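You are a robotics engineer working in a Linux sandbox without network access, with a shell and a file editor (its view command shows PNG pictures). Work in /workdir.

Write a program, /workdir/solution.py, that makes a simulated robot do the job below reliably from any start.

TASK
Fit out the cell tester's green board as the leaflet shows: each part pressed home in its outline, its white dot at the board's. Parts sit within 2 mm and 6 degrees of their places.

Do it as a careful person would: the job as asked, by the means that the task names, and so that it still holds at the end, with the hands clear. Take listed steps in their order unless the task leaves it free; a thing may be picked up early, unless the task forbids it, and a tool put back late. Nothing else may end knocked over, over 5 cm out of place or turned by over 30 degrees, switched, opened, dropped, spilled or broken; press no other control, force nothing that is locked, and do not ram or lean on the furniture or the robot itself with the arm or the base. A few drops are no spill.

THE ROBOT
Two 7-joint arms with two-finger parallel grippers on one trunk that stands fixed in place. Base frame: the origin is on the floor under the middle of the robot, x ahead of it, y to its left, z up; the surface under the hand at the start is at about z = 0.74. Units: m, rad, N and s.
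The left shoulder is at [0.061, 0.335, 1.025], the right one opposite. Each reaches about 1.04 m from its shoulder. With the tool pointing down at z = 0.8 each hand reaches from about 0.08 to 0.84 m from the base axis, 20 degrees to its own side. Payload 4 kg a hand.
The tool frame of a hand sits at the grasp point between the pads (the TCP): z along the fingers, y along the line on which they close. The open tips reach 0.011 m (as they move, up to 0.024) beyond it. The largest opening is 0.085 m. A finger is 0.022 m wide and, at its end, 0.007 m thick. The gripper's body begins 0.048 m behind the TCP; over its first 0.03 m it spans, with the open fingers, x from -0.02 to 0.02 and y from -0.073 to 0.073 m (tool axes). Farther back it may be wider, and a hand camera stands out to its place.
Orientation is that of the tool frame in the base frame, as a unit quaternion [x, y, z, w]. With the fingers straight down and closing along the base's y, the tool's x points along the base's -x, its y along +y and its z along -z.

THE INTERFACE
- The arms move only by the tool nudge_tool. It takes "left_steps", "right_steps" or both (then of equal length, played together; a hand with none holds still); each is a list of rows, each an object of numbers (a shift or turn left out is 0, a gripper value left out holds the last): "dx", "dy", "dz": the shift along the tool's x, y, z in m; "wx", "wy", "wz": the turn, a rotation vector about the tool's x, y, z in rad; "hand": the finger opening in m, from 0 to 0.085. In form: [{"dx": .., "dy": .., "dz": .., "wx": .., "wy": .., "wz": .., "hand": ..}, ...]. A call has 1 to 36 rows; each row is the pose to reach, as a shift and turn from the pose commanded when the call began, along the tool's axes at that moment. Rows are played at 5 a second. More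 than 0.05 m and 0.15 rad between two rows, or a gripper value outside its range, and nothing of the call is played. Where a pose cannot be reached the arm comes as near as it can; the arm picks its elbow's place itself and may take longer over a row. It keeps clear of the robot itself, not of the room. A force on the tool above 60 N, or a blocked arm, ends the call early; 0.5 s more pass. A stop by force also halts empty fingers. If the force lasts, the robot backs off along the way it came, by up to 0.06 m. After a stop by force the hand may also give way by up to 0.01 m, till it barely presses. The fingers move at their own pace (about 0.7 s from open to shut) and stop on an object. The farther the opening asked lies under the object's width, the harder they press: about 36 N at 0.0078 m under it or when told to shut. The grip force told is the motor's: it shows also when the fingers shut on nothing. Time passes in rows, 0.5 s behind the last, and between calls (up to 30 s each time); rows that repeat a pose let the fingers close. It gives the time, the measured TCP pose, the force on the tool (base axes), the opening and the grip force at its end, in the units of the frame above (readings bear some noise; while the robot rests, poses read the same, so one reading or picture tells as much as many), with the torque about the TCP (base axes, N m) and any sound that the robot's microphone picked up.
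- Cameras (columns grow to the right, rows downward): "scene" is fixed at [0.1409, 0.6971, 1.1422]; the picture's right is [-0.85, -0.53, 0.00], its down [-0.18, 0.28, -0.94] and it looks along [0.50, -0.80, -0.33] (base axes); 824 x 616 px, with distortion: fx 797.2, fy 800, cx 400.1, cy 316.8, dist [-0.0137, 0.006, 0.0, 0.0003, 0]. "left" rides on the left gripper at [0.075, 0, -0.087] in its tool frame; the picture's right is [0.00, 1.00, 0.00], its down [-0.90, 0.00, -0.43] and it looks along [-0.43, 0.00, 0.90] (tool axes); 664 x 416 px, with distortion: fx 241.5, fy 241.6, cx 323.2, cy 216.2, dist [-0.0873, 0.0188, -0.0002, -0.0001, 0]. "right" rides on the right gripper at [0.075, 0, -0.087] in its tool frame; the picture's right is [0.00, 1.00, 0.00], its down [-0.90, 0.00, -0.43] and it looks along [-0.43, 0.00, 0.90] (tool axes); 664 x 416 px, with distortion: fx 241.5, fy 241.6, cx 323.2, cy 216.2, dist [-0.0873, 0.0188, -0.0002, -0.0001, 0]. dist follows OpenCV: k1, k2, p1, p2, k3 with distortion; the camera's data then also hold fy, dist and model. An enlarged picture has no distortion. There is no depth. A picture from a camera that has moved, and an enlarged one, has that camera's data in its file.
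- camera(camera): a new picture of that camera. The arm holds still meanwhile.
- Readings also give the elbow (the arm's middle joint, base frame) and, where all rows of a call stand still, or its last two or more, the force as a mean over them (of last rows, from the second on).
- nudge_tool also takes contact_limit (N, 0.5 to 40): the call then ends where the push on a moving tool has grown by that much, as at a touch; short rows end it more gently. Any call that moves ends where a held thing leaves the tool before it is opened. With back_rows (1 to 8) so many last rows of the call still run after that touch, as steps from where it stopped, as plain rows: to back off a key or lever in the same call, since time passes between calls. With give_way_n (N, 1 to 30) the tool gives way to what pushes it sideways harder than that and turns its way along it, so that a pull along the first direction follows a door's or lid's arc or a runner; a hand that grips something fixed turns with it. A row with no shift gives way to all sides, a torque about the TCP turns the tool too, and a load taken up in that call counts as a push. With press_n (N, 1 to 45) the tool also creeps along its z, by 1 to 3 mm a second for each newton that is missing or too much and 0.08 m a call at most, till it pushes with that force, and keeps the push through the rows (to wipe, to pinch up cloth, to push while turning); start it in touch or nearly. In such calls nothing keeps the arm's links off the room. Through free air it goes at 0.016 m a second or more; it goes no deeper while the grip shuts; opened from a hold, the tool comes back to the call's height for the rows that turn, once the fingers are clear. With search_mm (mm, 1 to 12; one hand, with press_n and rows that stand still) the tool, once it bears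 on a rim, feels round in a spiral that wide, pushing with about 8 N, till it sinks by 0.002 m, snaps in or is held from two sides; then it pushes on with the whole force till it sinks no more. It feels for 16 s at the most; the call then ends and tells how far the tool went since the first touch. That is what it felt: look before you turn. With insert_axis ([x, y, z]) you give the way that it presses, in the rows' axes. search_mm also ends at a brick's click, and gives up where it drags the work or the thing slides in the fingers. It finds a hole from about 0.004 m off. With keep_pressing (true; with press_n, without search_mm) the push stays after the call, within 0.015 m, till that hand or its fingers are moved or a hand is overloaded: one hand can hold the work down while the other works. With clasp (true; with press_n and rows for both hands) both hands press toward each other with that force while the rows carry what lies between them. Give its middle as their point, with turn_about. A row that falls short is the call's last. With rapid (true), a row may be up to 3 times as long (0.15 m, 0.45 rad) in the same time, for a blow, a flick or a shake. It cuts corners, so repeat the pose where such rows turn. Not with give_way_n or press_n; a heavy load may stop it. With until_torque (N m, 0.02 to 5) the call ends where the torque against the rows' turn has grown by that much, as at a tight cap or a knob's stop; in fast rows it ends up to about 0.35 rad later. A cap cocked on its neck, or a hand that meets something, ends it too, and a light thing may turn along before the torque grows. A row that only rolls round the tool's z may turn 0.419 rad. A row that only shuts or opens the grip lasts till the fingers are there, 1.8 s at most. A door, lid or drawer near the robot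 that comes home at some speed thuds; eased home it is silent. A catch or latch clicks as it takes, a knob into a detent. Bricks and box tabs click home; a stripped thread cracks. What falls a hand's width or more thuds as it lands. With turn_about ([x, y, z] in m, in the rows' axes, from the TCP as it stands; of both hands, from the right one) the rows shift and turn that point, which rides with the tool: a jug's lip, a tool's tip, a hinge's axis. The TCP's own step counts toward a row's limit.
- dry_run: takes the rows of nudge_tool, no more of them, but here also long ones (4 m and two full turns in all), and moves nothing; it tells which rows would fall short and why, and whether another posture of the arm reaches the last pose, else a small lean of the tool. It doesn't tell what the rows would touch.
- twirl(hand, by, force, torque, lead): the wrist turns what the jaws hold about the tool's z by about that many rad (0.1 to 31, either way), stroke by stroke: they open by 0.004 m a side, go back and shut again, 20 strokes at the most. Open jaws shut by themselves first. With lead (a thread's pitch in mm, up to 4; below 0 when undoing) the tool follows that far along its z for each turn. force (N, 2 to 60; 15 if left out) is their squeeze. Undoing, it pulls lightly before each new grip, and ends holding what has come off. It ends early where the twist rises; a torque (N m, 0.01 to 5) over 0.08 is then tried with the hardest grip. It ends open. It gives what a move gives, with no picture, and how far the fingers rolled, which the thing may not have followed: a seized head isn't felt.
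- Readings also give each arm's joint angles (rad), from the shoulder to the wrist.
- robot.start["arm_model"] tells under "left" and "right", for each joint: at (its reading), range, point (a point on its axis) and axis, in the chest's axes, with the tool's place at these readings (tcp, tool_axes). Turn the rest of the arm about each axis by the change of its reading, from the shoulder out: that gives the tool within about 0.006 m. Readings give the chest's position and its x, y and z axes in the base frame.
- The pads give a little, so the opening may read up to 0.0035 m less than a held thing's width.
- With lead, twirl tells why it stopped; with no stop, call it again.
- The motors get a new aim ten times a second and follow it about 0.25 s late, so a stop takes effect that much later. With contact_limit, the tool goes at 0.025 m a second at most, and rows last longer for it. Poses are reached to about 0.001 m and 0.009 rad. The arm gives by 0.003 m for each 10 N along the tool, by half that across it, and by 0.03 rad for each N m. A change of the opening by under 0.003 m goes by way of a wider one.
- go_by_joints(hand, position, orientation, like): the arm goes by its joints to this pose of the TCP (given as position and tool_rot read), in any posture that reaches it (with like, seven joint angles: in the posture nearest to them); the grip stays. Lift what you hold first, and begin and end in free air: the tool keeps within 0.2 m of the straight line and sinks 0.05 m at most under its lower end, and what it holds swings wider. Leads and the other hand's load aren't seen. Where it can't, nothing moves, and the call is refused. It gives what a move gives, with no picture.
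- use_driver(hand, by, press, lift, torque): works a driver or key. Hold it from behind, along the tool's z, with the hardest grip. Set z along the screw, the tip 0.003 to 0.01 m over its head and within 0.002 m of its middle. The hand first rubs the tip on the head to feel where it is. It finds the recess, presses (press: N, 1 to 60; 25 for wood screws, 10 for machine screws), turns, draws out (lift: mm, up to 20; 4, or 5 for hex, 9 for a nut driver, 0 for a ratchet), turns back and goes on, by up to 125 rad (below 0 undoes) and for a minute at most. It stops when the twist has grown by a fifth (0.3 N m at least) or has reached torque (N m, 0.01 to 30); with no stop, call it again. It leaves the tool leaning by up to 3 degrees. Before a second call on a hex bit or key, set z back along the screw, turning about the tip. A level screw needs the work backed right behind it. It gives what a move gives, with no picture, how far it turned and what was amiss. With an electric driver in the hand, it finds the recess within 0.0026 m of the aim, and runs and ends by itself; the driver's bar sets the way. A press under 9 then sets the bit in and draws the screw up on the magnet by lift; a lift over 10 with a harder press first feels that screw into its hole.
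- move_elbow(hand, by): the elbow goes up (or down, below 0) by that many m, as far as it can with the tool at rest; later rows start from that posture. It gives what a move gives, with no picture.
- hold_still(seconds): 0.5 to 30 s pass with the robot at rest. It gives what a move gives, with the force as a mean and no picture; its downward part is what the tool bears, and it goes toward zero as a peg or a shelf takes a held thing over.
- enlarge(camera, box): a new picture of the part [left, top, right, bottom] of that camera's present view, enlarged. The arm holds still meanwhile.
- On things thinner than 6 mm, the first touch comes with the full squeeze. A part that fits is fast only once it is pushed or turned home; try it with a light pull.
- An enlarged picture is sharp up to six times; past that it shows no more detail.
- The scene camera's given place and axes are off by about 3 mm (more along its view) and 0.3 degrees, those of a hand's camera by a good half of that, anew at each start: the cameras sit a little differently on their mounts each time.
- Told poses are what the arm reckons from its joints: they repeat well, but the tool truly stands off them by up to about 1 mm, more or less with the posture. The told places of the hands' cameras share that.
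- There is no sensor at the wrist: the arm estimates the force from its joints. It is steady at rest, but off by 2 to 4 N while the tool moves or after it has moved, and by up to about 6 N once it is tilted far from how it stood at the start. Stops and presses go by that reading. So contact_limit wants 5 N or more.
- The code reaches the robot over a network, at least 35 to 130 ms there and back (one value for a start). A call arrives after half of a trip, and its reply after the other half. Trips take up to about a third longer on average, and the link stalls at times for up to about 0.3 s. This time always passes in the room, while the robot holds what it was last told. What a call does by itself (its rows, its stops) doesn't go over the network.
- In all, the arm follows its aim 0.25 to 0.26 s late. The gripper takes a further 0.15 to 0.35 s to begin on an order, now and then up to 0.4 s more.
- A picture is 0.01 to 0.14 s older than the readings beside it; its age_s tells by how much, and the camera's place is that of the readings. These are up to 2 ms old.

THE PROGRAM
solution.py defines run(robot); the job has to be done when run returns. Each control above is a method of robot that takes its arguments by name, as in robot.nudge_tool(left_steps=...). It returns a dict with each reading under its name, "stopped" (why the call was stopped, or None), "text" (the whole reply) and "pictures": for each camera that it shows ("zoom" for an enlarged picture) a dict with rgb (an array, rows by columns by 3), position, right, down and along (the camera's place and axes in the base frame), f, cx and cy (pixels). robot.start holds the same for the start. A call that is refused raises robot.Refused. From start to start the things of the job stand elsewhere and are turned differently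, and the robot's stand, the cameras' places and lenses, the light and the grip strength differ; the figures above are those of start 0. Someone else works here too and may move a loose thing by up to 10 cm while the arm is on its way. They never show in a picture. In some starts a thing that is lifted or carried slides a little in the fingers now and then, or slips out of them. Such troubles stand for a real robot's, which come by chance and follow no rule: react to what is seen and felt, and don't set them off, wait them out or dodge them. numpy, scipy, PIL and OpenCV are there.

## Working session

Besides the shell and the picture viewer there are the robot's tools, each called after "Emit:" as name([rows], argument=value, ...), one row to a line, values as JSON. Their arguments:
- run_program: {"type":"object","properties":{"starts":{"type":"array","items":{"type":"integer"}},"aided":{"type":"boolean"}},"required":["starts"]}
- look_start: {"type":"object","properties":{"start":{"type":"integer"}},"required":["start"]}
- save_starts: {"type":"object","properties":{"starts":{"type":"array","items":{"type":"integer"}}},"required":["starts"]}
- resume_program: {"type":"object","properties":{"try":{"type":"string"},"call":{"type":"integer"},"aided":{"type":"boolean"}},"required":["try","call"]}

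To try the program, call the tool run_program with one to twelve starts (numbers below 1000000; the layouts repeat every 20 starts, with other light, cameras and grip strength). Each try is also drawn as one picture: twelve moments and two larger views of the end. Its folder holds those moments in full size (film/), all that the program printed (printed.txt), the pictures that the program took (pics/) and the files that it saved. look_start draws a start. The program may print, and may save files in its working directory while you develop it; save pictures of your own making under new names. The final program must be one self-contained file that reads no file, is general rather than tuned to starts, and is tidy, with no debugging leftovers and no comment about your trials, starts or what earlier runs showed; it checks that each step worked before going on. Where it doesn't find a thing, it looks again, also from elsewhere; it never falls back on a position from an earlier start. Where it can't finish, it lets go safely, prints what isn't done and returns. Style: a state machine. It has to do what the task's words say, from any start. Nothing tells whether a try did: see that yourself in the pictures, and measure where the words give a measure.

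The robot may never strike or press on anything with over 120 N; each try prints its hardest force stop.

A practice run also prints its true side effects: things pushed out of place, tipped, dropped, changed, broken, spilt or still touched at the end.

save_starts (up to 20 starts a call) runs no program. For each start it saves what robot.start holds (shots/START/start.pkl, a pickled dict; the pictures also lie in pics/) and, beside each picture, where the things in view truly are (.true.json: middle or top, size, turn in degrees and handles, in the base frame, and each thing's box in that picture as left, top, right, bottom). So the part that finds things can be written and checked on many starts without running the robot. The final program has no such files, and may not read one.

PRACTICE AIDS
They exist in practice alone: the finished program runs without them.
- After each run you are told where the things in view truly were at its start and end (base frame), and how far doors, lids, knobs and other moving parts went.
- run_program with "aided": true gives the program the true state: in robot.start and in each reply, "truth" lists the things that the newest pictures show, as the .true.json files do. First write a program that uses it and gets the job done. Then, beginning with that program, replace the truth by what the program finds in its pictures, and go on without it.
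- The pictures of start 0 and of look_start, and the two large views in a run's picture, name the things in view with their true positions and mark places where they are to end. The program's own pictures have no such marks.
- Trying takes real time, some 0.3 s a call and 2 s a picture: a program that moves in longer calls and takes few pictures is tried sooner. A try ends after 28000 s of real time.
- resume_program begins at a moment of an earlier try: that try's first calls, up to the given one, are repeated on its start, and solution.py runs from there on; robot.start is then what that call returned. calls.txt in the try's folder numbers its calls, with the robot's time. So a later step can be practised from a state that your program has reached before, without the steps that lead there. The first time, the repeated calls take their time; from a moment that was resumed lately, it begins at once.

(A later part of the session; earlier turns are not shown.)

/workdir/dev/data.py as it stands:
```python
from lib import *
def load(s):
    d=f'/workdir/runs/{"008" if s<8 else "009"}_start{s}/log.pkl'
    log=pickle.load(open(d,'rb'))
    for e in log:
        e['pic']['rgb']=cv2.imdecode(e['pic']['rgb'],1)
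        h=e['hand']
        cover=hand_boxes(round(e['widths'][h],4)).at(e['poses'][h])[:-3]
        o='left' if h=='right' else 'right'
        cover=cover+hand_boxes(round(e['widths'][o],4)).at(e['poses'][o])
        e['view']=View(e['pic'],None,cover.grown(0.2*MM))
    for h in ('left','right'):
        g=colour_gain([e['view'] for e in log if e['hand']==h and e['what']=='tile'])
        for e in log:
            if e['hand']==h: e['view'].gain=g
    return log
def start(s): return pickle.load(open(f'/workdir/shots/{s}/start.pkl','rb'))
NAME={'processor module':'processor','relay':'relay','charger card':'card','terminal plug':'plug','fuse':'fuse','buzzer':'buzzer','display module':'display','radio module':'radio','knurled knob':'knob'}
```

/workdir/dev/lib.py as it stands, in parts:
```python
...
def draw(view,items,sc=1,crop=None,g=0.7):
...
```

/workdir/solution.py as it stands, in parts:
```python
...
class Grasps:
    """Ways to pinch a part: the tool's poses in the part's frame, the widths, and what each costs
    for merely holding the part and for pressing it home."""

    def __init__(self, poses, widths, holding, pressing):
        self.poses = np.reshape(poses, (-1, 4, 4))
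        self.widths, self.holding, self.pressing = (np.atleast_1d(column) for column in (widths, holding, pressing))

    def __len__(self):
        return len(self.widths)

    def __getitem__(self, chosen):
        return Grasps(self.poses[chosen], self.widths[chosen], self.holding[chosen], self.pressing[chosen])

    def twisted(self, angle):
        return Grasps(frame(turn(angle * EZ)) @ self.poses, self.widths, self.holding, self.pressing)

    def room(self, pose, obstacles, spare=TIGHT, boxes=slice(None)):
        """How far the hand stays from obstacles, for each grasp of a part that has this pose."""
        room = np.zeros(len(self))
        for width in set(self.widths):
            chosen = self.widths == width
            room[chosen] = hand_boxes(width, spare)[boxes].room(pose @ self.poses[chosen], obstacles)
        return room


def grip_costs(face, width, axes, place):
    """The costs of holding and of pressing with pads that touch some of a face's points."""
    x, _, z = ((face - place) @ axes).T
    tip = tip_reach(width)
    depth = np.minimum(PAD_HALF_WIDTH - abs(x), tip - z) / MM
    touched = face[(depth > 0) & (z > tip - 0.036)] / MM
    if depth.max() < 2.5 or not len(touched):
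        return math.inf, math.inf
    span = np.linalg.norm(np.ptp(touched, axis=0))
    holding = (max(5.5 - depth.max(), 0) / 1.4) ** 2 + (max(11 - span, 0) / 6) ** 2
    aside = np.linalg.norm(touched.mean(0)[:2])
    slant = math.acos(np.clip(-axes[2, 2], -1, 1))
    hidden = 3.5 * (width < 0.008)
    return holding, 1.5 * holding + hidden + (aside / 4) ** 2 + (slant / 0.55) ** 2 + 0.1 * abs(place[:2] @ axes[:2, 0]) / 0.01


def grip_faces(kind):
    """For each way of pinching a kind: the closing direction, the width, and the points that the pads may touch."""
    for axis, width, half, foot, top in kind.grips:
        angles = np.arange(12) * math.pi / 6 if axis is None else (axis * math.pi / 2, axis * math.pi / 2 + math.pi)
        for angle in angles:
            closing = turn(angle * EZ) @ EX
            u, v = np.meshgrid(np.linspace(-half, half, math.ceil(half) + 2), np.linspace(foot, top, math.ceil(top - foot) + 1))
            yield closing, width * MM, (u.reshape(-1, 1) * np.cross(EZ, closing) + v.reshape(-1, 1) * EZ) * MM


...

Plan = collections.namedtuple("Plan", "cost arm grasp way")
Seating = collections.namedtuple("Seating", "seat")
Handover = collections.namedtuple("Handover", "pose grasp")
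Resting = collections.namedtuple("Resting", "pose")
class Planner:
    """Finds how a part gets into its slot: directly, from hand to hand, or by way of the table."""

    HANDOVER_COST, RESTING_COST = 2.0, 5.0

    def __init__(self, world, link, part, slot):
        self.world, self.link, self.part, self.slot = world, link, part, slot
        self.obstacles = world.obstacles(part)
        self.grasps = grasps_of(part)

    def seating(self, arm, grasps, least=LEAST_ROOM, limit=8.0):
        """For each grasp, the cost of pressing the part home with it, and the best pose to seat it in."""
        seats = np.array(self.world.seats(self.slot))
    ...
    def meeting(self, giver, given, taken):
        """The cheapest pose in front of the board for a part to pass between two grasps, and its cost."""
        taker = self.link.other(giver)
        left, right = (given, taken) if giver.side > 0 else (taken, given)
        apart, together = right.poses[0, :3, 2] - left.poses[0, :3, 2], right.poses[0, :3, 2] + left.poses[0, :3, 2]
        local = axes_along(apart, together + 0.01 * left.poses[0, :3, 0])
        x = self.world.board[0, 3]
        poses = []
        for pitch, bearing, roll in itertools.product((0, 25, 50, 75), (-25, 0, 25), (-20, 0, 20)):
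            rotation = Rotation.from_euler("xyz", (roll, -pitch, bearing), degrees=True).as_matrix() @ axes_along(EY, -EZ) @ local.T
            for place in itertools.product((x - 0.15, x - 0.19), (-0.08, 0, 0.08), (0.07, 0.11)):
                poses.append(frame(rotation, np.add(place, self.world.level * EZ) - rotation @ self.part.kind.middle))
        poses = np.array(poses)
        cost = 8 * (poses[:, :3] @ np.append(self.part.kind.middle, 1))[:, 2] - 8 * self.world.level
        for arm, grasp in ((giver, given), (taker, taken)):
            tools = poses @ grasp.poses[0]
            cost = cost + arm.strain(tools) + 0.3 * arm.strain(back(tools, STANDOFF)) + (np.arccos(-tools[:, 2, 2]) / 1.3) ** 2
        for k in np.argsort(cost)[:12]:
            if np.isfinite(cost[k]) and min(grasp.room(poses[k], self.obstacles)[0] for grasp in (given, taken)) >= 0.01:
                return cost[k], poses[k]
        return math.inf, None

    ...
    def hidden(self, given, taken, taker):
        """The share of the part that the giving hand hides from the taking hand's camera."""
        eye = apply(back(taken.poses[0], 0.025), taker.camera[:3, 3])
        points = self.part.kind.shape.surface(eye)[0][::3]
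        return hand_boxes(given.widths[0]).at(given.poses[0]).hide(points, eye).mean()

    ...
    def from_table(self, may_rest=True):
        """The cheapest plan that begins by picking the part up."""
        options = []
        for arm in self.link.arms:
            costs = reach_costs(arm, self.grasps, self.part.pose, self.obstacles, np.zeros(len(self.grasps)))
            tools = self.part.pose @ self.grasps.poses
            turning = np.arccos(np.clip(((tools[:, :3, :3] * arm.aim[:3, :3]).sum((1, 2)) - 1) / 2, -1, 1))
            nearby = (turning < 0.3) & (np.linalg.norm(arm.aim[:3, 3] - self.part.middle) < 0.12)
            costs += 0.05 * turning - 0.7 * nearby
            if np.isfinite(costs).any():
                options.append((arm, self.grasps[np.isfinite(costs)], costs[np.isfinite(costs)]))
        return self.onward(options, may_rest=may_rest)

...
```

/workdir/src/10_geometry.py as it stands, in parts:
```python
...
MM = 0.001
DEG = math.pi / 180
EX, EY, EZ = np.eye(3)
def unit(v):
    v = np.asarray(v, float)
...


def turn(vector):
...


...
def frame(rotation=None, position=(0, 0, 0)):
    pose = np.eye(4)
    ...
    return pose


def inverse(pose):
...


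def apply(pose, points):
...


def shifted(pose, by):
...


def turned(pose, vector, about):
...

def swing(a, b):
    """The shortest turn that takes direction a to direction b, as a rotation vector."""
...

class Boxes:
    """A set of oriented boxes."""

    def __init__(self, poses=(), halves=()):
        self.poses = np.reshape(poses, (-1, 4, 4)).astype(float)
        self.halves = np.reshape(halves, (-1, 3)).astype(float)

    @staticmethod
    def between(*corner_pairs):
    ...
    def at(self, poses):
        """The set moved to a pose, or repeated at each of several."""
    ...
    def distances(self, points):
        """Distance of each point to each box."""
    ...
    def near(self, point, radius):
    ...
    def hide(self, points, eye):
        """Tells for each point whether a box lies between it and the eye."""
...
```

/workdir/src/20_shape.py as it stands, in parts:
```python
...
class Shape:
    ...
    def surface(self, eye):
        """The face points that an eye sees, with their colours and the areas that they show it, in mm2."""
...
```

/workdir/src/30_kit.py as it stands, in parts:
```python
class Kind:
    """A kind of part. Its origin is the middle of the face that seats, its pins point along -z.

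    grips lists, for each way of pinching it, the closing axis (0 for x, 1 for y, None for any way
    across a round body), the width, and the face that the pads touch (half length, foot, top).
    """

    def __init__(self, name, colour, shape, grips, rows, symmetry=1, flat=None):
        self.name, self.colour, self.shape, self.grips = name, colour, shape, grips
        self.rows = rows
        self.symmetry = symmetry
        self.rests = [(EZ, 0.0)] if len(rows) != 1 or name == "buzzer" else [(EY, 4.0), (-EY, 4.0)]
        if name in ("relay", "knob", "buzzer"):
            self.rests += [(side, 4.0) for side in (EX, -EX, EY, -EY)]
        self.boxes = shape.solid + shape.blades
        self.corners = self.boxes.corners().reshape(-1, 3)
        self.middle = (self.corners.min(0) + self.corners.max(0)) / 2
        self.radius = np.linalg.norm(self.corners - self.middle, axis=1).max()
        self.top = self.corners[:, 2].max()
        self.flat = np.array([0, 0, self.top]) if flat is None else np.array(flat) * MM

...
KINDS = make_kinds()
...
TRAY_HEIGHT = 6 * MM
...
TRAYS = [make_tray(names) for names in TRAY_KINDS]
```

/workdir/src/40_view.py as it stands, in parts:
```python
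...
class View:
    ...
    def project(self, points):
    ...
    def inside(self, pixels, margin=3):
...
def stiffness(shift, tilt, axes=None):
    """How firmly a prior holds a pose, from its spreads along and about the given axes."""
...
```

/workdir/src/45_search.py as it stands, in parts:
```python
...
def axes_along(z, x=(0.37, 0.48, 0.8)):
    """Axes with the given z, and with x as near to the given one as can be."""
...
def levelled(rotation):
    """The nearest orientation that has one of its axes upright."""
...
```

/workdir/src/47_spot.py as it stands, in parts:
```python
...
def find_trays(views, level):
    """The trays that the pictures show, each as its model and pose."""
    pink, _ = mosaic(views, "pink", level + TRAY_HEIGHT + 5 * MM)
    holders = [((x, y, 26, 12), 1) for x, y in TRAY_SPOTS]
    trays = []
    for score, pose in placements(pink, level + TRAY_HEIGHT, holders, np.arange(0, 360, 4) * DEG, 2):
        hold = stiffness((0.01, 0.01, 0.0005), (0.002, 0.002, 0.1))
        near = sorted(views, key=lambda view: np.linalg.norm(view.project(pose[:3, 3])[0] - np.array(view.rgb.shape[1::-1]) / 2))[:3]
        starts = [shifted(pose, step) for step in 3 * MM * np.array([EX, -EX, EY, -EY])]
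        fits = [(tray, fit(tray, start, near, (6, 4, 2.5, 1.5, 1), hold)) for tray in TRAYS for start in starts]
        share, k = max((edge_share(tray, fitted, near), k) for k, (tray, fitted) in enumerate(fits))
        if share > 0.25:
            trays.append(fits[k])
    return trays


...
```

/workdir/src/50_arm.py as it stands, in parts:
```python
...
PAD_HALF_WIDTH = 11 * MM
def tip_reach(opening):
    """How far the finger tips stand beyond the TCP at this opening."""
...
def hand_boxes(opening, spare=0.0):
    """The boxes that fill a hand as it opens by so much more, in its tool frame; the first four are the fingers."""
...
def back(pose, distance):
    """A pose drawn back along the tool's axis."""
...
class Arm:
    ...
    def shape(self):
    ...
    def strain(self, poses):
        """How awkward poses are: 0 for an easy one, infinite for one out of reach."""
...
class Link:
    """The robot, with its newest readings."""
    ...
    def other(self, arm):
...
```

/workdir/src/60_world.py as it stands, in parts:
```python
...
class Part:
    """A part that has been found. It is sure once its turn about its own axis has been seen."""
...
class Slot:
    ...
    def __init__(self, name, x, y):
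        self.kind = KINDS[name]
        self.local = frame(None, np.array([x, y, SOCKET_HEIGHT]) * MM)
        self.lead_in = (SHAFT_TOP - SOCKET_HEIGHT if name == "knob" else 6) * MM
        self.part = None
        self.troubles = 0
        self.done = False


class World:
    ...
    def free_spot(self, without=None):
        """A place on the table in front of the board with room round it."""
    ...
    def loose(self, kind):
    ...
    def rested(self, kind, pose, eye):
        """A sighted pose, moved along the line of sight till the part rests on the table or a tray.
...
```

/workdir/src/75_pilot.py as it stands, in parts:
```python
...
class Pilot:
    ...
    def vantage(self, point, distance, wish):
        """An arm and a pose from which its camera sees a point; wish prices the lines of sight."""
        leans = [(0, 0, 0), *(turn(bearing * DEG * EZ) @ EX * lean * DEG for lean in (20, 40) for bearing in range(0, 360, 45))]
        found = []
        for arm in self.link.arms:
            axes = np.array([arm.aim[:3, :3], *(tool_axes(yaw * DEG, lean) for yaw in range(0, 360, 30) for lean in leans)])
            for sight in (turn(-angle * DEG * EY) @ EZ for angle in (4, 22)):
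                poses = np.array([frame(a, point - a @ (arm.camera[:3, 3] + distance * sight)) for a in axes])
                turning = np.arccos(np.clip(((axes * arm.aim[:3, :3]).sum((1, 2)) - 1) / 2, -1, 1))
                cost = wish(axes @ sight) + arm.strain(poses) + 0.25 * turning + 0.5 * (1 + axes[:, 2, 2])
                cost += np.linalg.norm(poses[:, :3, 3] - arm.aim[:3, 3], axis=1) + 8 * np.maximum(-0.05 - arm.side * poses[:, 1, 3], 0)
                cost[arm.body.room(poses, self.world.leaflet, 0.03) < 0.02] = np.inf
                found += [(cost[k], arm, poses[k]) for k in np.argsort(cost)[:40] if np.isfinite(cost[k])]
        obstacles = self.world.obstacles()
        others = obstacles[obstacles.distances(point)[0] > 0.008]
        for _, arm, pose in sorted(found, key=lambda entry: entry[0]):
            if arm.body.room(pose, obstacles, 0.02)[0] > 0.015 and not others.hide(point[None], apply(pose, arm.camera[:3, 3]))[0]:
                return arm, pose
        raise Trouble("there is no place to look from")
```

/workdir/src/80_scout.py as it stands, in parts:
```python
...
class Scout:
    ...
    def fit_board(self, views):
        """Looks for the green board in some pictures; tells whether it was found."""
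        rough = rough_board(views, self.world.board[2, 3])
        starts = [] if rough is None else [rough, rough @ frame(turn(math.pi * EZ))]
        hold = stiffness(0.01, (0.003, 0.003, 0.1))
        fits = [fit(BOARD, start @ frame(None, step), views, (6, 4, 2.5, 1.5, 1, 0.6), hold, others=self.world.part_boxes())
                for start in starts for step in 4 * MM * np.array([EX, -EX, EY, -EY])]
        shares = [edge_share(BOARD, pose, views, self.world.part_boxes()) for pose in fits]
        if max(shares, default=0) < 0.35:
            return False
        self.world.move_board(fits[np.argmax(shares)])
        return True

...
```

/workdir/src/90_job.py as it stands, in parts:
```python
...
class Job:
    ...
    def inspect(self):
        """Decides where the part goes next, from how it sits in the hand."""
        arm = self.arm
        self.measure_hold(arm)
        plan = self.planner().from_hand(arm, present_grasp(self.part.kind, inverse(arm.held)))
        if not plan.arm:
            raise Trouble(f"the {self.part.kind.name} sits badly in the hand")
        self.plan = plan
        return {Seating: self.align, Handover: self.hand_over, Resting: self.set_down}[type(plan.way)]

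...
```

View /workdir/v/s.png

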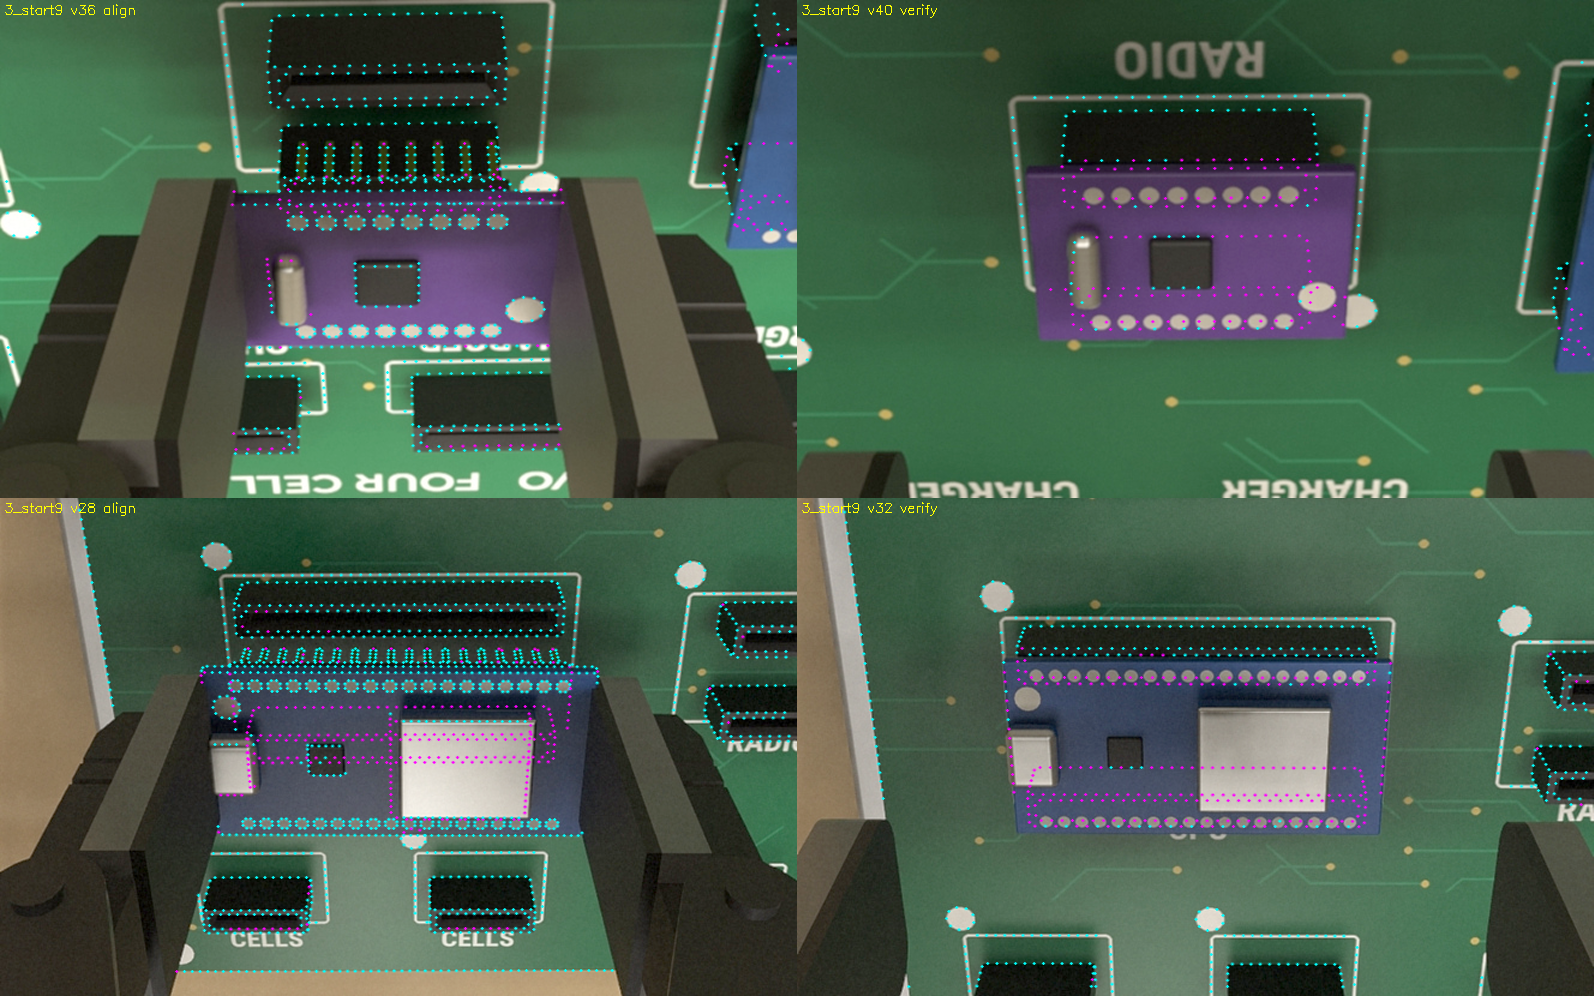

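```bash
cd /workdir; cp -r src /tmp/src_013; cat > src/70_plan.py <<'E'
# ---------------------------------------------------------------- planning grasps

STANDOFF = 0.05
TIGHT, ROOMY = 0.005, 0.011
MOST_LEAN = 62 * DEG
CAMERA_PLACE = (0.075, 0, -0.087)

# The least room round the fingers, and the highest cost of one step, for a plan at ease and at a pinch.
Margins = collections.namedtuple("Margins", "room cost")
AT_EASE, AT_A_PINCH = Margins(0.9 * MM, 8.0), Margins(-0.5 * MM, 25.0)


class Grasps:
    """Ways to pinch a part: the tool's poses in the part's frame, the widths, and what each costs
    for merely holding the part and for pressing it home."""

    def __init__(self, poses, widths, holding, pressing):
        self.poses = np.reshape(poses, (-1, 4, 4))
        self.widths, self.holding, self.pressing = (np.atleast_1d(column) for column in (widths, holding, pressing))

    def __len__(self):
        return len(self.widths)

    def __getitem__(self, chosen):
        return Grasps(self.poses[chosen], self.widths[chosen], self.holding[chosen], self.pressing[chosen])

    def twisted(self, angle):
        return Grasps(frame(turn(angle * EZ)) @ self.poses, self.widths, self.holding, self.pressing)

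    def room(self, pose, obstacles, spare=TIGHT, boxes=slice(None)):
        """How far the hand stays from obstacles, for each grasp of a part that has this pose."""
        room = np.zeros(len(self))
        for width in set(self.widths):
            chosen = self.widths == width
            room[chosen] = hand_boxes(width, spare)[boxes].room(pose @ self.poses[chosen], obstacles)
        return room


def grip_costs(face, width, axes, place):
    """The costs of holding and of pressing with pads that touch some of a face's points."""
    x, _, z = ((face - place) @ axes).T
    tip = tip_reach(width)
    depth = np.minimum(PAD_HALF_WIDTH - abs(x), tip - z) / MM
    touched = face[(depth > 0) & (z > tip - 0.036)] / MM
    if depth.max() < 2.4 or not len(touched):
        return math.inf, math.inf
    span = np.linalg.norm(np.ptp(touched, axis=0))
    holding = (max(5.5 - depth.max(), 0) / 1.4) ** 2 + (max(11 - span, 0) / 6) ** 2
    aside = np.linalg.norm(touched.mean(0)[:2])
    slant = math.acos(np.clip(-axes[2, 2], -1, 1))
    parallax = math.acos(unit(place + axes @ CAMERA_PLACE)[2])
    poorly_seen = 3.5 * (width < 0.008) + min((max(30 * DEG - parallax, 0) / (12 * DEG)) ** 2, 1.5)
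    return holding, 1.5 * holding + poorly_seen + (aside / 4) ** 2 + (slant / 0.55) ** 2 + 10 * abs(place[:2] @ axes[:2, 0])


def grip_faces(kind):
    """For each way of pinching a kind: the closing direction, the width, and the points that the pads may touch."""
    for axis, width, half, foot, top in kind.grips:
        angles = np.arange(12) * math.pi / 6 if axis is None else (axis * math.pi / 2, axis * math.pi / 2 + math.pi)
        for angle in angles:
            closing = turn(angle * EZ) @ EX
            u, v = np.meshgrid(np.linspace(-half, half, math.ceil(half) + 2), np.linspace(foot, top, math.ceil(top - foot) + 1))
            yield closing, width * MM, (u.reshape(-1, 1) * np.cross(EZ, closing) + v.reshape(-1, 1) * EZ) * MM


@functools.lru_cache(None)
def all_grasps(kind):
    found = []
    for closing, width, face in grip_faces(kind):
        tip = tip_reach(width)
        for angle in np.arange(-150, 151, 15) * DEG:
            along = turn(angle * closing) @ -EZ
            axes = np.stack([np.cross(closing, along), closing, along], 1)
            x, _, z = (face @ axes).T
            shifts = np.ptp(x) / 2 + PAD_HALF_WIDTH - np.array([4, 5.5, 9]) * MM
            depths = z.min() + np.array([2.5, 3.2, 4, 4.8, 5.6, 7, 8.5, 10, 12, 14, 17, 20]) * MM
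            for shift, depth in itertools.product((0, *shifts, *-shifts), depths[depths < z.max() + 6.5 * MM]):
                place = axes @ ((x.min() + x.max()) / 2 + shift, 0, depth - tip)
                costs = grip_costs(face, width, axes, place)
                if costs[0] < 6 and ((kind.corners - place) @ along).min() > tip - 0.04:
                    found.append((frame(axes, place), width, *costs))
    return Grasps(*map(np.array, zip(*found)))


def present_grasp(kind, held):
    """The grasp that a hand really has on a part that sits in it like this."""
    tool = inverse(held)
    _, width, face = max(grip_faces(kind), key=lambda way: way[0] @ tool[:3, 1])
    costs = grip_costs(face, width, tool[:3, :3], tool[:3, 3])
    return Grasps(tool, width, *np.minimum(costs, (6.0, 14.0)))


def room_cost(room, wanted, least):
    return np.where(room < least + wanted - 2.5 * MM, np.inf, (np.maximum(wanted - room, 0) / (1.3 * MM)) ** 2)


def arm_costs(arm, tools):
    """What it costs an arm to come to each of some poses along the tool's axis."""
    return arm.strain(tools) + 0.3 * arm.strain(back(tools, STANDOFF))


def hand_costs(grasps, pose, obstacles, costs, margins):
    """Adds to each grasp's cost that of the hand's lean and of its room, on a part that has this pose."""
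    lean = np.arccos(np.clip(-(pose @ grasps.poses)[:, 2, 2], -1, 1))
    costs = costs + np.where(lean > MOST_LEAN, np.inf, (lean / 0.8) ** 2)
    obstacles = obstacles.near(pose[:3, 3], 0.3)
    for boxes, wanted in ((slice(0, 4), 2.5 * MM), (slice(4, None), 6 * MM)):
        left = costs < margins.cost
        costs[left] += room_cost(grasps[left].room(pose, obstacles, boxes=boxes), wanted, margins.room)
    return np.where(costs < margins.cost, costs, np.inf)


def reach_costs(arm, grasps, pose, obstacles, costs, margins):
    return hand_costs(grasps, pose, obstacles, costs + arm_costs(arm, pose @ grasps.poses), margins)


Plan = collections.namedtuple("Plan", "cost arm grasp way")
Seating = collections.namedtuple("Seating", "seat")
Handover = collections.namedtuple("Handover", "pose grasp")
Resting = collections.namedtuple("Resting", "pose")
NO_PLAN = Plan(math.inf, None, None, None)


def cheapest(*plans):
    return min(plans, key=lambda plan: plan.cost)


class Planner:
    """Finds how a part gets into its slot: directly, from hand to hand, or by way of the table.

    The grasps of a round part are twisted so that some close along the given direction of its frame.
    """

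    def __init__(self, world, link, part, slot, closing, margins):
        self.world, self.link, self.part, self.slot, self.margins = world, link, part, slot, margins
        self.obstacles = world.obstacles(part)
        self.twist = math.atan2(closing[1], closing[0]) if part.kind.round else 0.0
        self.grasps = all_grasps(part.kind).twisted(self.twist)
        self.passing_cost = 2.0 + 3 * max(slot.passes - 1, 0)
        self.resting_cost = 4.0 + 3 * max(slot.rests - 1, 0)

    def seating(self, arm, grasps, short=0.0):
        """For each grasp, the cost of pressing the part to so far short of home, and the best pose to seat it in."""
        seats = np.array(self.world.seats(self.slot))
        costs = np.array([reach_costs(arm, grasps, shifted(seat, short * EZ), self.obstacles, grasps.pressing, self.margins) for seat in seats])
        return costs.min(0), seats[costs.argmin(0)]

    @functools.cached_property
    def seatings(self):
        """For each arm, what seating costs with each of the part's grasps, and the poses for it."""
        grasps, seats = self.grasps, np.array(self.world.seats(self.slot))
        lowest = np.where(grasps.pressing < 8, grasps.pressing, np.inf)
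        hands = np.array([hand_costs(grasps, seat, self.obstacles, lowest, self.margins) for seat in seats[:self.part.kind.symmetry or 1]])
        found = {}
        for arm in self.link.arms:
            costs = np.array([hand + arm_costs(arm, seat @ grasps.poses) for hand, seat in zip(hands, seats)])
            found[arm] = costs.min(0), seats[costs.argmin(0)]
        return found

    def meeting(self, giver, given, taken):
        """The cheapest pose in front of the board for a part to pass between two grasps, and its cost."""
        left, right = (given, taken) if giver.side > 0 else (taken, given)
        apart, together = right.poses[0, :3, 2] - left.poses[0, :3, 2], right.poses[0, :3, 2] + left.poses[0, :3, 2]
        local = axes_along(EY, -EZ) @ axes_along(apart, together + 0.01 * left.poses[0, :3, 0]).T
        angles = list(itertools.product((-20, 0, 20), (0, -25, -50, -75), (-25, 0, 25)))
        x, middle = self.world.board[0, 3], self.part.kind.middle
        places = np.array(list(itertools.product((x - 0.15, x - 0.19), (-0.08, 0, 0.08), self.world.level + np.array([0.07, 0.11]))))
        poses = np.array([frame(rotation, place - rotation @ middle) for place in places
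                          for rotation in Rotation.from_euler("xyz", angles, degrees=True).as_matrix() @ local])
        cost = 8 * np.repeat(places[:, 2] - self.world.level, len(angles))
        for arm, grasp in ((giver, given), (self.link.other(giver), taken)):
            tools = poses @ grasp.poses[0]
            cost += arm_costs(arm, tools) + (np.arccos(np.clip(-tools[:, 2, 2], -1, 1)) / 1.3) ** 2
        for k in np.argsort(cost)[:12]:
            if np.isfinite(cost[k]) and min(grasp.room(poses[k], self.obstacles)[0] for grasp in (given, taken)) >= 0.01:
                return cost[k], poses[k]
        return math.inf, None

    def passings(self, given, taken, costs, bound):
        """Adds to the costs of some grasps that of taking the part from a hand that holds it."""
        hand = hand_boxes(given.widths[0], TIGHT).at(given.poses[0])
        costs = np.where(taken.poses[:, :3, 2] @ given.poses[0, :3, 2] < 0.55, costs, np.inf)
        for boxes, wanted in ((slice(0, 2), 3 * MM), (slice(2, None), 5 * MM)):
            left = costs < bound
            costs[left] += room_cost(taken[left].room(np.eye(4), hand, ROOMY, boxes), wanted, max(self.margins.room, 0.3 * MM))
        return np.where(costs < bound, costs, np.inf)

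    def hidden(self, given, taken):
        """The share of the part that the giving hand hides from the taking hand's camera."""
        eye = apply(back(taken.poses[0], 0.03), CAMERA_PLACE)
        points = self.part.kind.shape.surface(eye)[0][::3]
        return hand_boxes(given.widths[0]).at(given.poses[0]).hide(points, eye).mean()

    def handover(self, giver, grasps, costs, bound):
        """The cheapest plan under a bound in which one of these grasps passes the part to the other hand."""
        seating = self.seatings[self.link.other(giver)][0]
        chosen = np.argsort(seating)[:300]
        taken, seating = self.grasps[chosen], seating[chosen] + self.passing_cost
        pairs, best = [], NO_PLAN
        for k in np.argsort(costs)[:250]:
            if costs[k] + seating[0] < bound:
                passing = self.passings(grasps[[k]], taken, seating + costs[k], bound)
                pairs += [(passing[j], k, j) for j in np.argsort(passing)[:8] if np.isfinite(passing[j])]
                bound = min(bound, passing.min() + 5)
        for cost, k, j in sorted(pairs)[:80]:
            if cost < best.cost:
                cost += (self.hidden(grasps[[k]], taken[[j]]) / 0.55) ** 3
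                extra, pose = self.meeting(giver, grasps[[k]], taken[[j]])
                best = cheapest(best, Plan(cost + extra, giver, grasps[[k]], Handover(pose, taken[[j]])))
        return best

    @functools.cached_property
    def stopovers(self):
        """Poses for the part on a free spot of the table, each with the cost of going on from there."""
        kind, spot, grasps = self.part.kind, self.world.free_spot(self.part), self.grasps
        poses, reach = [], {arm: [] for arm in self.link.arms}
        for up in kind.rests:
            rotation = turn(swing(turn(self.twist * EZ) @ up, EZ))
            first = frame(rotation, spot - rotation @ kind.middle)
            first = shifted(first, (self.world.level - kind.boxes.lowest(first)) * EZ)
            hand = hand_costs(grasps, first, self.obstacles[:1], np.zeros(len(grasps)), self.margins)
            left = np.isfinite(hand)
            for yaw in np.arange(0, 360, 30) * DEG:
                poses.append(turned(first, yaw * EZ, spot))
                for arm in self.link.arms:
                    reach[arm].append(hand.copy())
                    reach[arm][-1][left] += arm_costs(arm, poses[-1] @ grasps.poses[left])
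        values = np.full(len(poses), np.inf)
        for _ in range(2):
            onward = {arm: np.minimum(self.seatings[arm][0], (reach[arm] + values[:, None]).min(0) + grasps.holding + self.resting_cost)
                      for arm in self.link.arms}
            values = np.min([(reach[arm] + onward[arm]).min(1) for arm in self.link.arms], 0)
        return poses, np.minimum(values, 20 + 0.01 * np.arange(len(poses)))

    def resting(self, arm, grasps, costs, bound):
        """The cheapest plan under a bound in which one of these grasps sets the part down to be taken anew."""
        chosen = np.argsort(costs)[:200]
        grasps, costs, best = grasps[chosen], costs[chosen] + self.resting_cost, NO_PLAN
        poses, values = self.stopovers
        for k in np.argsort(values):
            if costs[0] + values[k] < min(bound, best.cost):
                total = reach_costs(arm, grasps, poses[k], self.obstacles, np.zeros(len(grasps)), self.margins) + costs + values[k]
                best = cheapest(best, Plan(total.min(), arm, grasps[[total.argmin()]], Resting(poses[k])))
        return best

    def detours(self, best, options):
        """A plan, or a cheaper one by way of the other hand or the table; options are arms, grasps and costs so far."""
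        for detour, least in ((self.handover, self.passing_cost), (self.resting, self.resting_cost)):
            for arm, grasps, costs in options:
                if (costs + grasps.holding).min() + least < best.cost:
                    best = cheapest(best, detour(arm, grasps, costs + grasps.holding, best.cost))
        return best

    def from_table(self):
        """The cheapest plan that begins by picking the part up."""
        pose, options, best = self.part.pose, [], NO_PLAN
        tools = pose @ self.grasps.poses
        hand = hand_costs(self.grasps, pose, self.obstacles, np.zeros(len(tools)), self.margins)
        for arm in self.link.arms:
            turning = angles_between(tools[:, :3, :3], arm.aim[:3, :3])
            nearby = (turning < 0.3) & (np.linalg.norm(arm.aim[:3, 3] - self.part.middle) < 0.12)
            costs = hand + arm_costs(arm, tools) + 0.05 * turning - 0.7 * nearby
            for failed in (tool for by, tool in self.slot.failed if by is arm):
                costs += 2 * (angles_between(tools[:, :3, :3], failed[:3, :3]) < 0.4)
            seating, seats = self.seatings[arm]
            k = np.argmin(costs + seating)
            best = cheapest(best, Plan(costs[k] + seating[k], arm, self.grasps[[k]], Seating(seats[k])))
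            left = costs < self.margins.cost
            if left.any():
                options.append((arm, self.grasps[left], costs[left]))
        return self.detours(best, options)

    def from_hand(self, arm):
        """The cheapest plan for a part that an arm holds. Where its fingers lack room, it may go in half way."""
        grasp, best = present_grasp(self.part.kind, arm.held), NO_PLAN
        for short in (0, 1.5 * MM, 3 * MM):
            costs, seats = self.seating(arm, grasp, short)
            best = cheapest(best, Plan(costs[0] + 1.3 * short / MM, arm, grasp, Seating(seats[0])))
        return self.detours(best, [(arm, grasp, np.zeros(1))])


E
python3 - <<'E'
import re
def sub(f,a,b,n=1):
    s=open(f).read(); assert s.count(a)>=1,(f,a); open(f,'w').write(s.replace(a,b) if n==0 else s.replace(a,b,n))
sub('src/10_geometry.py','class Boxes:','''def angles_between(rotations, rotation):
    return np.arccos(np.clip(((rotations * rotation).sum((-2, -1)) - 1) / 2, -1, 1))


class Boxes:''')
sub('src/30_kit.py','''        self.rests = [(EZ, 0.0)] if len(rows) != 1 or name == "buzzer" else [(EY, 4.0), (-EY, 4.0)]
        if name in ("relay", "knob", "buzzer"):
            self.rests += [(side, 4.0) for side in (EX, -EX, EY, -EY)]
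''','''        self.round = grips[0][0] is None
        self.rests = [EZ] if len(rows) != 1 or self.round else [EY, -EY]
        if name == "relay" or self.round:
            self.rests += [EX, -EX, EY, -EY]
''')
sub('src/30_kit.py','''across a round body), the width, and the face that the pads touch (half length, foot, top).
''','''across a round body), the width, and the face that the pads touch (half length, foot, top).
    rests lists the directions that may point up while it lies on the table.
''')
sub('src/60_world.py','''        self.troubles = 0
''','''        self.steps = self.troubles = self.passes = self.rests = self.pushes = 0
        self.failed = []
''')
sub('src/75_pilot.py','''np.arccos(np.clip(((axes * arm.aim[:3, :3]).sum((1, 2)) - 1) / 2, -1, 1))''','''angles_between(axes, arm.aim[:3, :3])''')
E
cat > dev/t8.py <<'E'
from data import *
import time
class R:
    def __init__(s,st): s.start=st
D={**pickle.load(open('v/w0.pkl','rb')),**pickle.load(open('v/w10.pkl','rb'))}
def build(s):
    b,tr,lp,lh,parts=D[s]; W=World(b); W.trays=[(TRAYS[i],p) for i,p in tr]; W.leaflet=Boxes(lp,lh); W.parts=[Part(KINDS[n],P,True) for n,P in parts]
    return W,Link(R(start(s)))
def desc(g,k):
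    T=g.poses[0]; ax='x' if abs(T[0,1])>0.9 else 'y' if abs(T[1,1])>0.9 else 'r'
    return f'{ax}{np.degrees(np.arccos(-T[2,2])):.0f}'
def chain(W,L,part,slot):
    o=''; slot.rests=0
    for k in range(4):
        t=time.time(); cl=part.pose[2,:3] if abs(part.pose[2,2])<0.99 else EX
        p=Planner(W,L,part,slot,cl,AT_EASE).from_table(); star=''
        if p.cost>12: p=cheapest(p,Planner(W,L,part,slot,cl,AT_A_PINCH).from_table()); star='*'
        if not np.isfinite(p.cost): o+=' FAIL'; break
        o+=f' {p.arm.name[0]}{type(p.way).__name__[0]}{p.cost:.1f}{star}'+desc(p.grasp,part.kind)
        if isinstance(p.way,Handover): o+='>'+desc(p.way.grasp,part.kind)
        if time.time()-t>6: o+=f'({time.time()-t:.0f}s)'
        if not isinstance(p.way,Resting): break
        part.pose=p.way.pose; slot.rests+=1
    return o,k,p.cost
if __name__=='__main__':
  print({k:len(all_grasps(v)) for k,v in KINDS.items()})
  for s in map(int,sys.argv[1].split(',')):
    W,L=build(s); out=[]; t0=time.time()
    for slot in W.slots:
        c=W.loose(slot.kind)
        if not c: out.append(slot.kind.name+' none'); continue
        part=max(c,key=lambda p:p.pose[1,3])
        o,k,c=chain(W,L,part,slot)
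        part.pose=W.seats(slot)[0]; part.seated=True; slot.part=part
        if k or c>4 or '-a' in sys.argv: out.append(slot.kind.name[:4]+o)
    print(s,f'{time.time()-t0:.0f}s',' | '.join(out),flush=True)
E
export OMP_NUM_THREADS=1 OPENBLAS_NUM_THREADS=1; (python3 dev/t8.py 0,1,2,3,4 > /tmp/a.txt 2>&1 &  python3 dev/t8.py 5,6,7,8,9 > /tmp/b.txt 2>&1; wait); cat /tmp/a.txt /tmp/b.txt
```

```text
{'processor': 4012, 'radio': 4384, 'display': 3948, 'card': 4594, 'relay': 4544, 'plug': 4796, 'fuse': 4828, 'buzzer': 12348, 'knob': 13374}
0 8s disp rR4.1y0 rS0.1x0 | rela rH9.8x90>x30 | fuse lH10.4x75>x15
1 15s proc lR4.7x15 lS0.5x0 | radi rR4.7y30 lS0.1x0 | plug lH4.7x75>x15 | plug rH4.1x75>x15 | buzz lR13.4*x90 lS9.1x30 | fuse rH10.2x75>x15
2 9s plug rH4.5x75>x0 | fuse lH7.5x75>x15
3 9s plug rH4.4x75>x0 | plug lH4.1x75>x15 | fuse lH9.5x90>x0
4 7s plug lH4.1x75>x15 | plug rH4.7x75>x0 | fuse lH15.4*x75>x15
{'processor': 4012, 'radio': 4384, 'display': 3948, 'card': 4594, 'relay': 4544, 'plug': 4796, 'fuse': 4828, 'buzzer': 12348, 'knob': 13374}
5 9s radi rR6.0x15 rS1.0x15 | card rS5.1x45 | card rS4.1x30 | rela rS4.8x15 | plug lH4.7x105>x15 | fuse lH10.5x75>x15
6 10s rela lH4.1x75>x0 | plug lH4.6x90>x0 | plug lH4.1x75>x15 | fuse FAIL
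7 9s radi rR4.4y0 rS0.1x0 | plug rH4.8x105>x15 | fuse lH10.2x75>x15
8 12s rela lR4.6x15 rS0.2y0 | plug lH4.7x90>x0 | knob rH6.6y90>y0 | fuse lH10.1x75>x15
9 8s radi rR4.1y0 rS0.1x0 | plug rH4.1x75>x15 | fuse rH9.9x90>x0
```

```bash
cd /workdir; export OMP_NUM_THREADS=1 OPENBLAS_NUM_THREADS=1; (python3 dev/t8.py 10,11,12,13,14 > /tmp/a.txt 2>&1 &  python3 dev/t8.py 15,16,17,18,19 > /tmp/b.txt 2>&1; wait); tail -qn5 /tmp/a.txt /tmp/b.txt; cat > /tmp/q.py <<'E'
import sys; sys.path.insert(0,'dev')
from t8 import *
for s in (4,6):
    W,L=build(s); p=W.loose(KINDS['fuse'])[0]; print(s,p.pose, p.kind.boxes.lowest(p.pose)-W.level, W.board[:3,3],[t[1][:3,3] for t in W.trays])
    print(np.sort(W.obstacles(p).distances(p.middle)[0])[:5]*1e3,[ (q.kind.name,round(np.linalg.norm(q.middle-p.middle)*1e3)) for q in W.parts if np.linalg.norm(q.middle-p.middle)<0.06])
E
python3 /tmp/q.py
```

```text
10 7s plug rH4.0x75>x15 | fuse lH11.4*x75>x15
11 8s plug rH4.1x75>x15 | fuse FAIL
12 7s fuse lH10.1x75>x15
13 10s plug rH4.2x75>x15 | fuse lH9.7x135>x15
14 7s proc lR4.5y0 lS0.5x0 | plug FAIL | plug rH4.7x90>x0 | fuse lH10.5x75>x15
15 8s disp rR4.1y0 rS0.1x0 | plug lH4.8x105>x15 | plug lH4.0x75>x15 | fuse rS14.8*x30
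16 8s plug rH4.2x75>x15 | plug rH10.4x75>x0 | fuse lH6.7x105>x15
17 8s plug lH4.3x75>x0 | plug rH4.8x90>x0 | fuse FAIL
18 7s plug lH5.0x105>x15 | fuse lH10.3x75>x15
19 8s disp rR4.3y0 rS0.1x0 | plug lH4.4x75>x15 | plug rH4.1x75>x15 | fuse FAIL
4 [[ 0.69 -0.02 -0.72  0.64]
 [ 0.72  0.04  0.69  0.2 ]
 [ 0.01 -1.    0.04  0.75]
 [ 0.    0.    0.    1.  ]] 0.005157823218445712 [0.7  0.03 0.76] [array([0.66, 0.3 , 0.75]), array([ 0.66, -0.24,  0.75])]
[ 1.1   8.   52.86 56.   65.12] [('fuse', 0)]
6 [[-0.97 -0.   -0.22  0.68]
 [ 0.22 -0.03 -0.97  0.23]
 [-0.01 -1.    0.03  0.75]
 [ 0.    0.    0.    1.  ]] 0.005167594466084613 [ 0.65 -0.07  0.76] [array([0.61, 0.2 , 0.75]), array([ 0.6 , -0.34,  0.74])]
[ 0.    8.   12.43 24.7  29.79] [('fuse', 0)]
```

```bash
cd /workdir; cat > dev/ed.py <<'E'
def sub(f,a,b,n=1):
    import glob
    f=glob.glob(f'/workdir/src/{f}*')[0] if '/' not in f else f
    s=open(f).read(); assert s.count(a)>=1,(f,a); assert n!=1 or s.count(a)==1,('many',f,a); open(f,'w').write(s.replace(a,b))
def between(f,a,b,new):
    import glob
    f=glob.glob(f'/workdir/src/{f}*')[0] if '/' not in f else f
    s=open(f).read(); i=s.index(a); j=s.index(b,i) if b else len(s); open(f,'w').write(s[:i]+new+s[j:])
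E
python3 - <<'E'
import sys; sys.path.insert(0,'dev')
from ed import *
sub('47','hold = stiffness((0.01, 0.01, 0.0005), (0.002, 0.002, 0.1))','hold = stiffness((0.01, 0.01, 1e-6), (1e-5, 1e-5, 0.1))')
sub('80','hold = stiffness(0.01, (0.003, 0.003, 0.1))','hold = stiffness(0.01, (1e-5, 1e-5, 0.1))')
sub('dev/t8.py','    return W,Link','''    W.trays=[(t,frame(levelled(p[:3,:3]),(*p[:2,3],W.level+TRAY_HEIGHT))) for t,p in W.trays]
    for p in W.parts: p.pose=W.rested(p.kind,p.pose,p.middle+0.22*EZ)
    return W,Link''')
E
export OMP_NUM_THREADS=1 OPENBLAS_NUM_THREADS=1; (python3 dev/t8.py 0,4,6,10,11 > /tmp/a.txt 2>&1 &  python3 dev/t8.py 14,15,16,17,19 > /tmp/b.txt 2>&1; wait); tail -qn5 /tmp/a.txt /tmp/b.txt
```

```text
0 8s disp rR4.1y0 rS0.1x0 | rela rH9.8x90>x30 | fuse lH10.7x75>x15
4 7s plug lH4.1x75>x15 | plug rH4.6x90>x0 | fuse lH10.6x75>x15
6 9s plug lH4.6x90>x0 | plug lH4.1x75>x15 | fuse lH11.0x75>x15
10 7s plug rH4.0x75>x15 | fuse lH11.4*x75>x15
11 8s plug rH5.4x75>x15 | fuse FAIL
14 7s proc lR4.5y0 lS0.5x0 | plug FAIL | plug rH4.7x90>x0 | fuse lH11.5x75>x15
15 8s disp rR4.1y0 rS0.1x0 | plug lH4.8x105>x15 | plug lH4.0x75>x15 | fuse rS12.0*x30
16 8s plug rH4.2x75>x15 | plug rH8.1x90>x0 | fuse lH6.9x90>x0
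17 8s plug lH4.4x75>x0 | plug rH4.9x105>x15 | fuse FAIL
19 8s disp rR4.3y0 rS0.1x0 | plug lH4.1x75>x15 | fuse lH11.0x75>x15
```

```bash
cd /workdir; cat > /tmp/q.py <<'E'
import sys; sys.path.insert(0,'dev')
from t8 import *
ims=[]
for s,k in ((11,'fuse'),(17,'fuse'),(14,'plug'),(10,'fuse')):
    W,L=build(s); p=max(W.loose(KINDS[k]),key=lambda p:p.pose[1,3]); print(s,k,p.middle,'up',p.pose[2,:3], round((p.kind.boxes.lowest(p.pose)-W.level)*1e3,1), np.sort(W.obstacles(p).distances(p.middle)[0])[:5]*1e3)
    lg=load(s); best=min(lg,key=lambda e:np.linalg.norm(e['view'].project(p.middle)[0]-e['view'].centre*0-np.array(e['view'].rgb.shape[1::-1])/2)/1000+1/e['view'].f*1000 if e['view'].inside(e['view'].project(p.middle)[0],30) else 99)
    ims.append(draw(best['view'],[(p.kind.shape,p.pose)],1.5,(500,400)))
cv2.imwrite('v/s.png',np.hstack(ims)[...,::-1])
E
python3 /tmp/q.py
```

```text
11 fuse [0.63 0.09 0.75] up [-0.37  0.91 -0.18] -0.0 [ 2.98  8.02 30.3  31.14 32.71]
17 fuse [0.71 0.1  0.75] up [0.39 0.92 0.02] -0.0 [ 3.98  6.36 42.41 45.6  45.72]
14 plug [0.71 0.24 0.75] up [-0.52  0.86 -0.01] -0.0 [ 7.57 10.78 40.22 40.97 41.3 ]
10 fuse [0.39 0.3  0.74] up [-0.04 -1.    0.07] 0.1 [  3.    74.34 115.01 132.13 168.13]
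```

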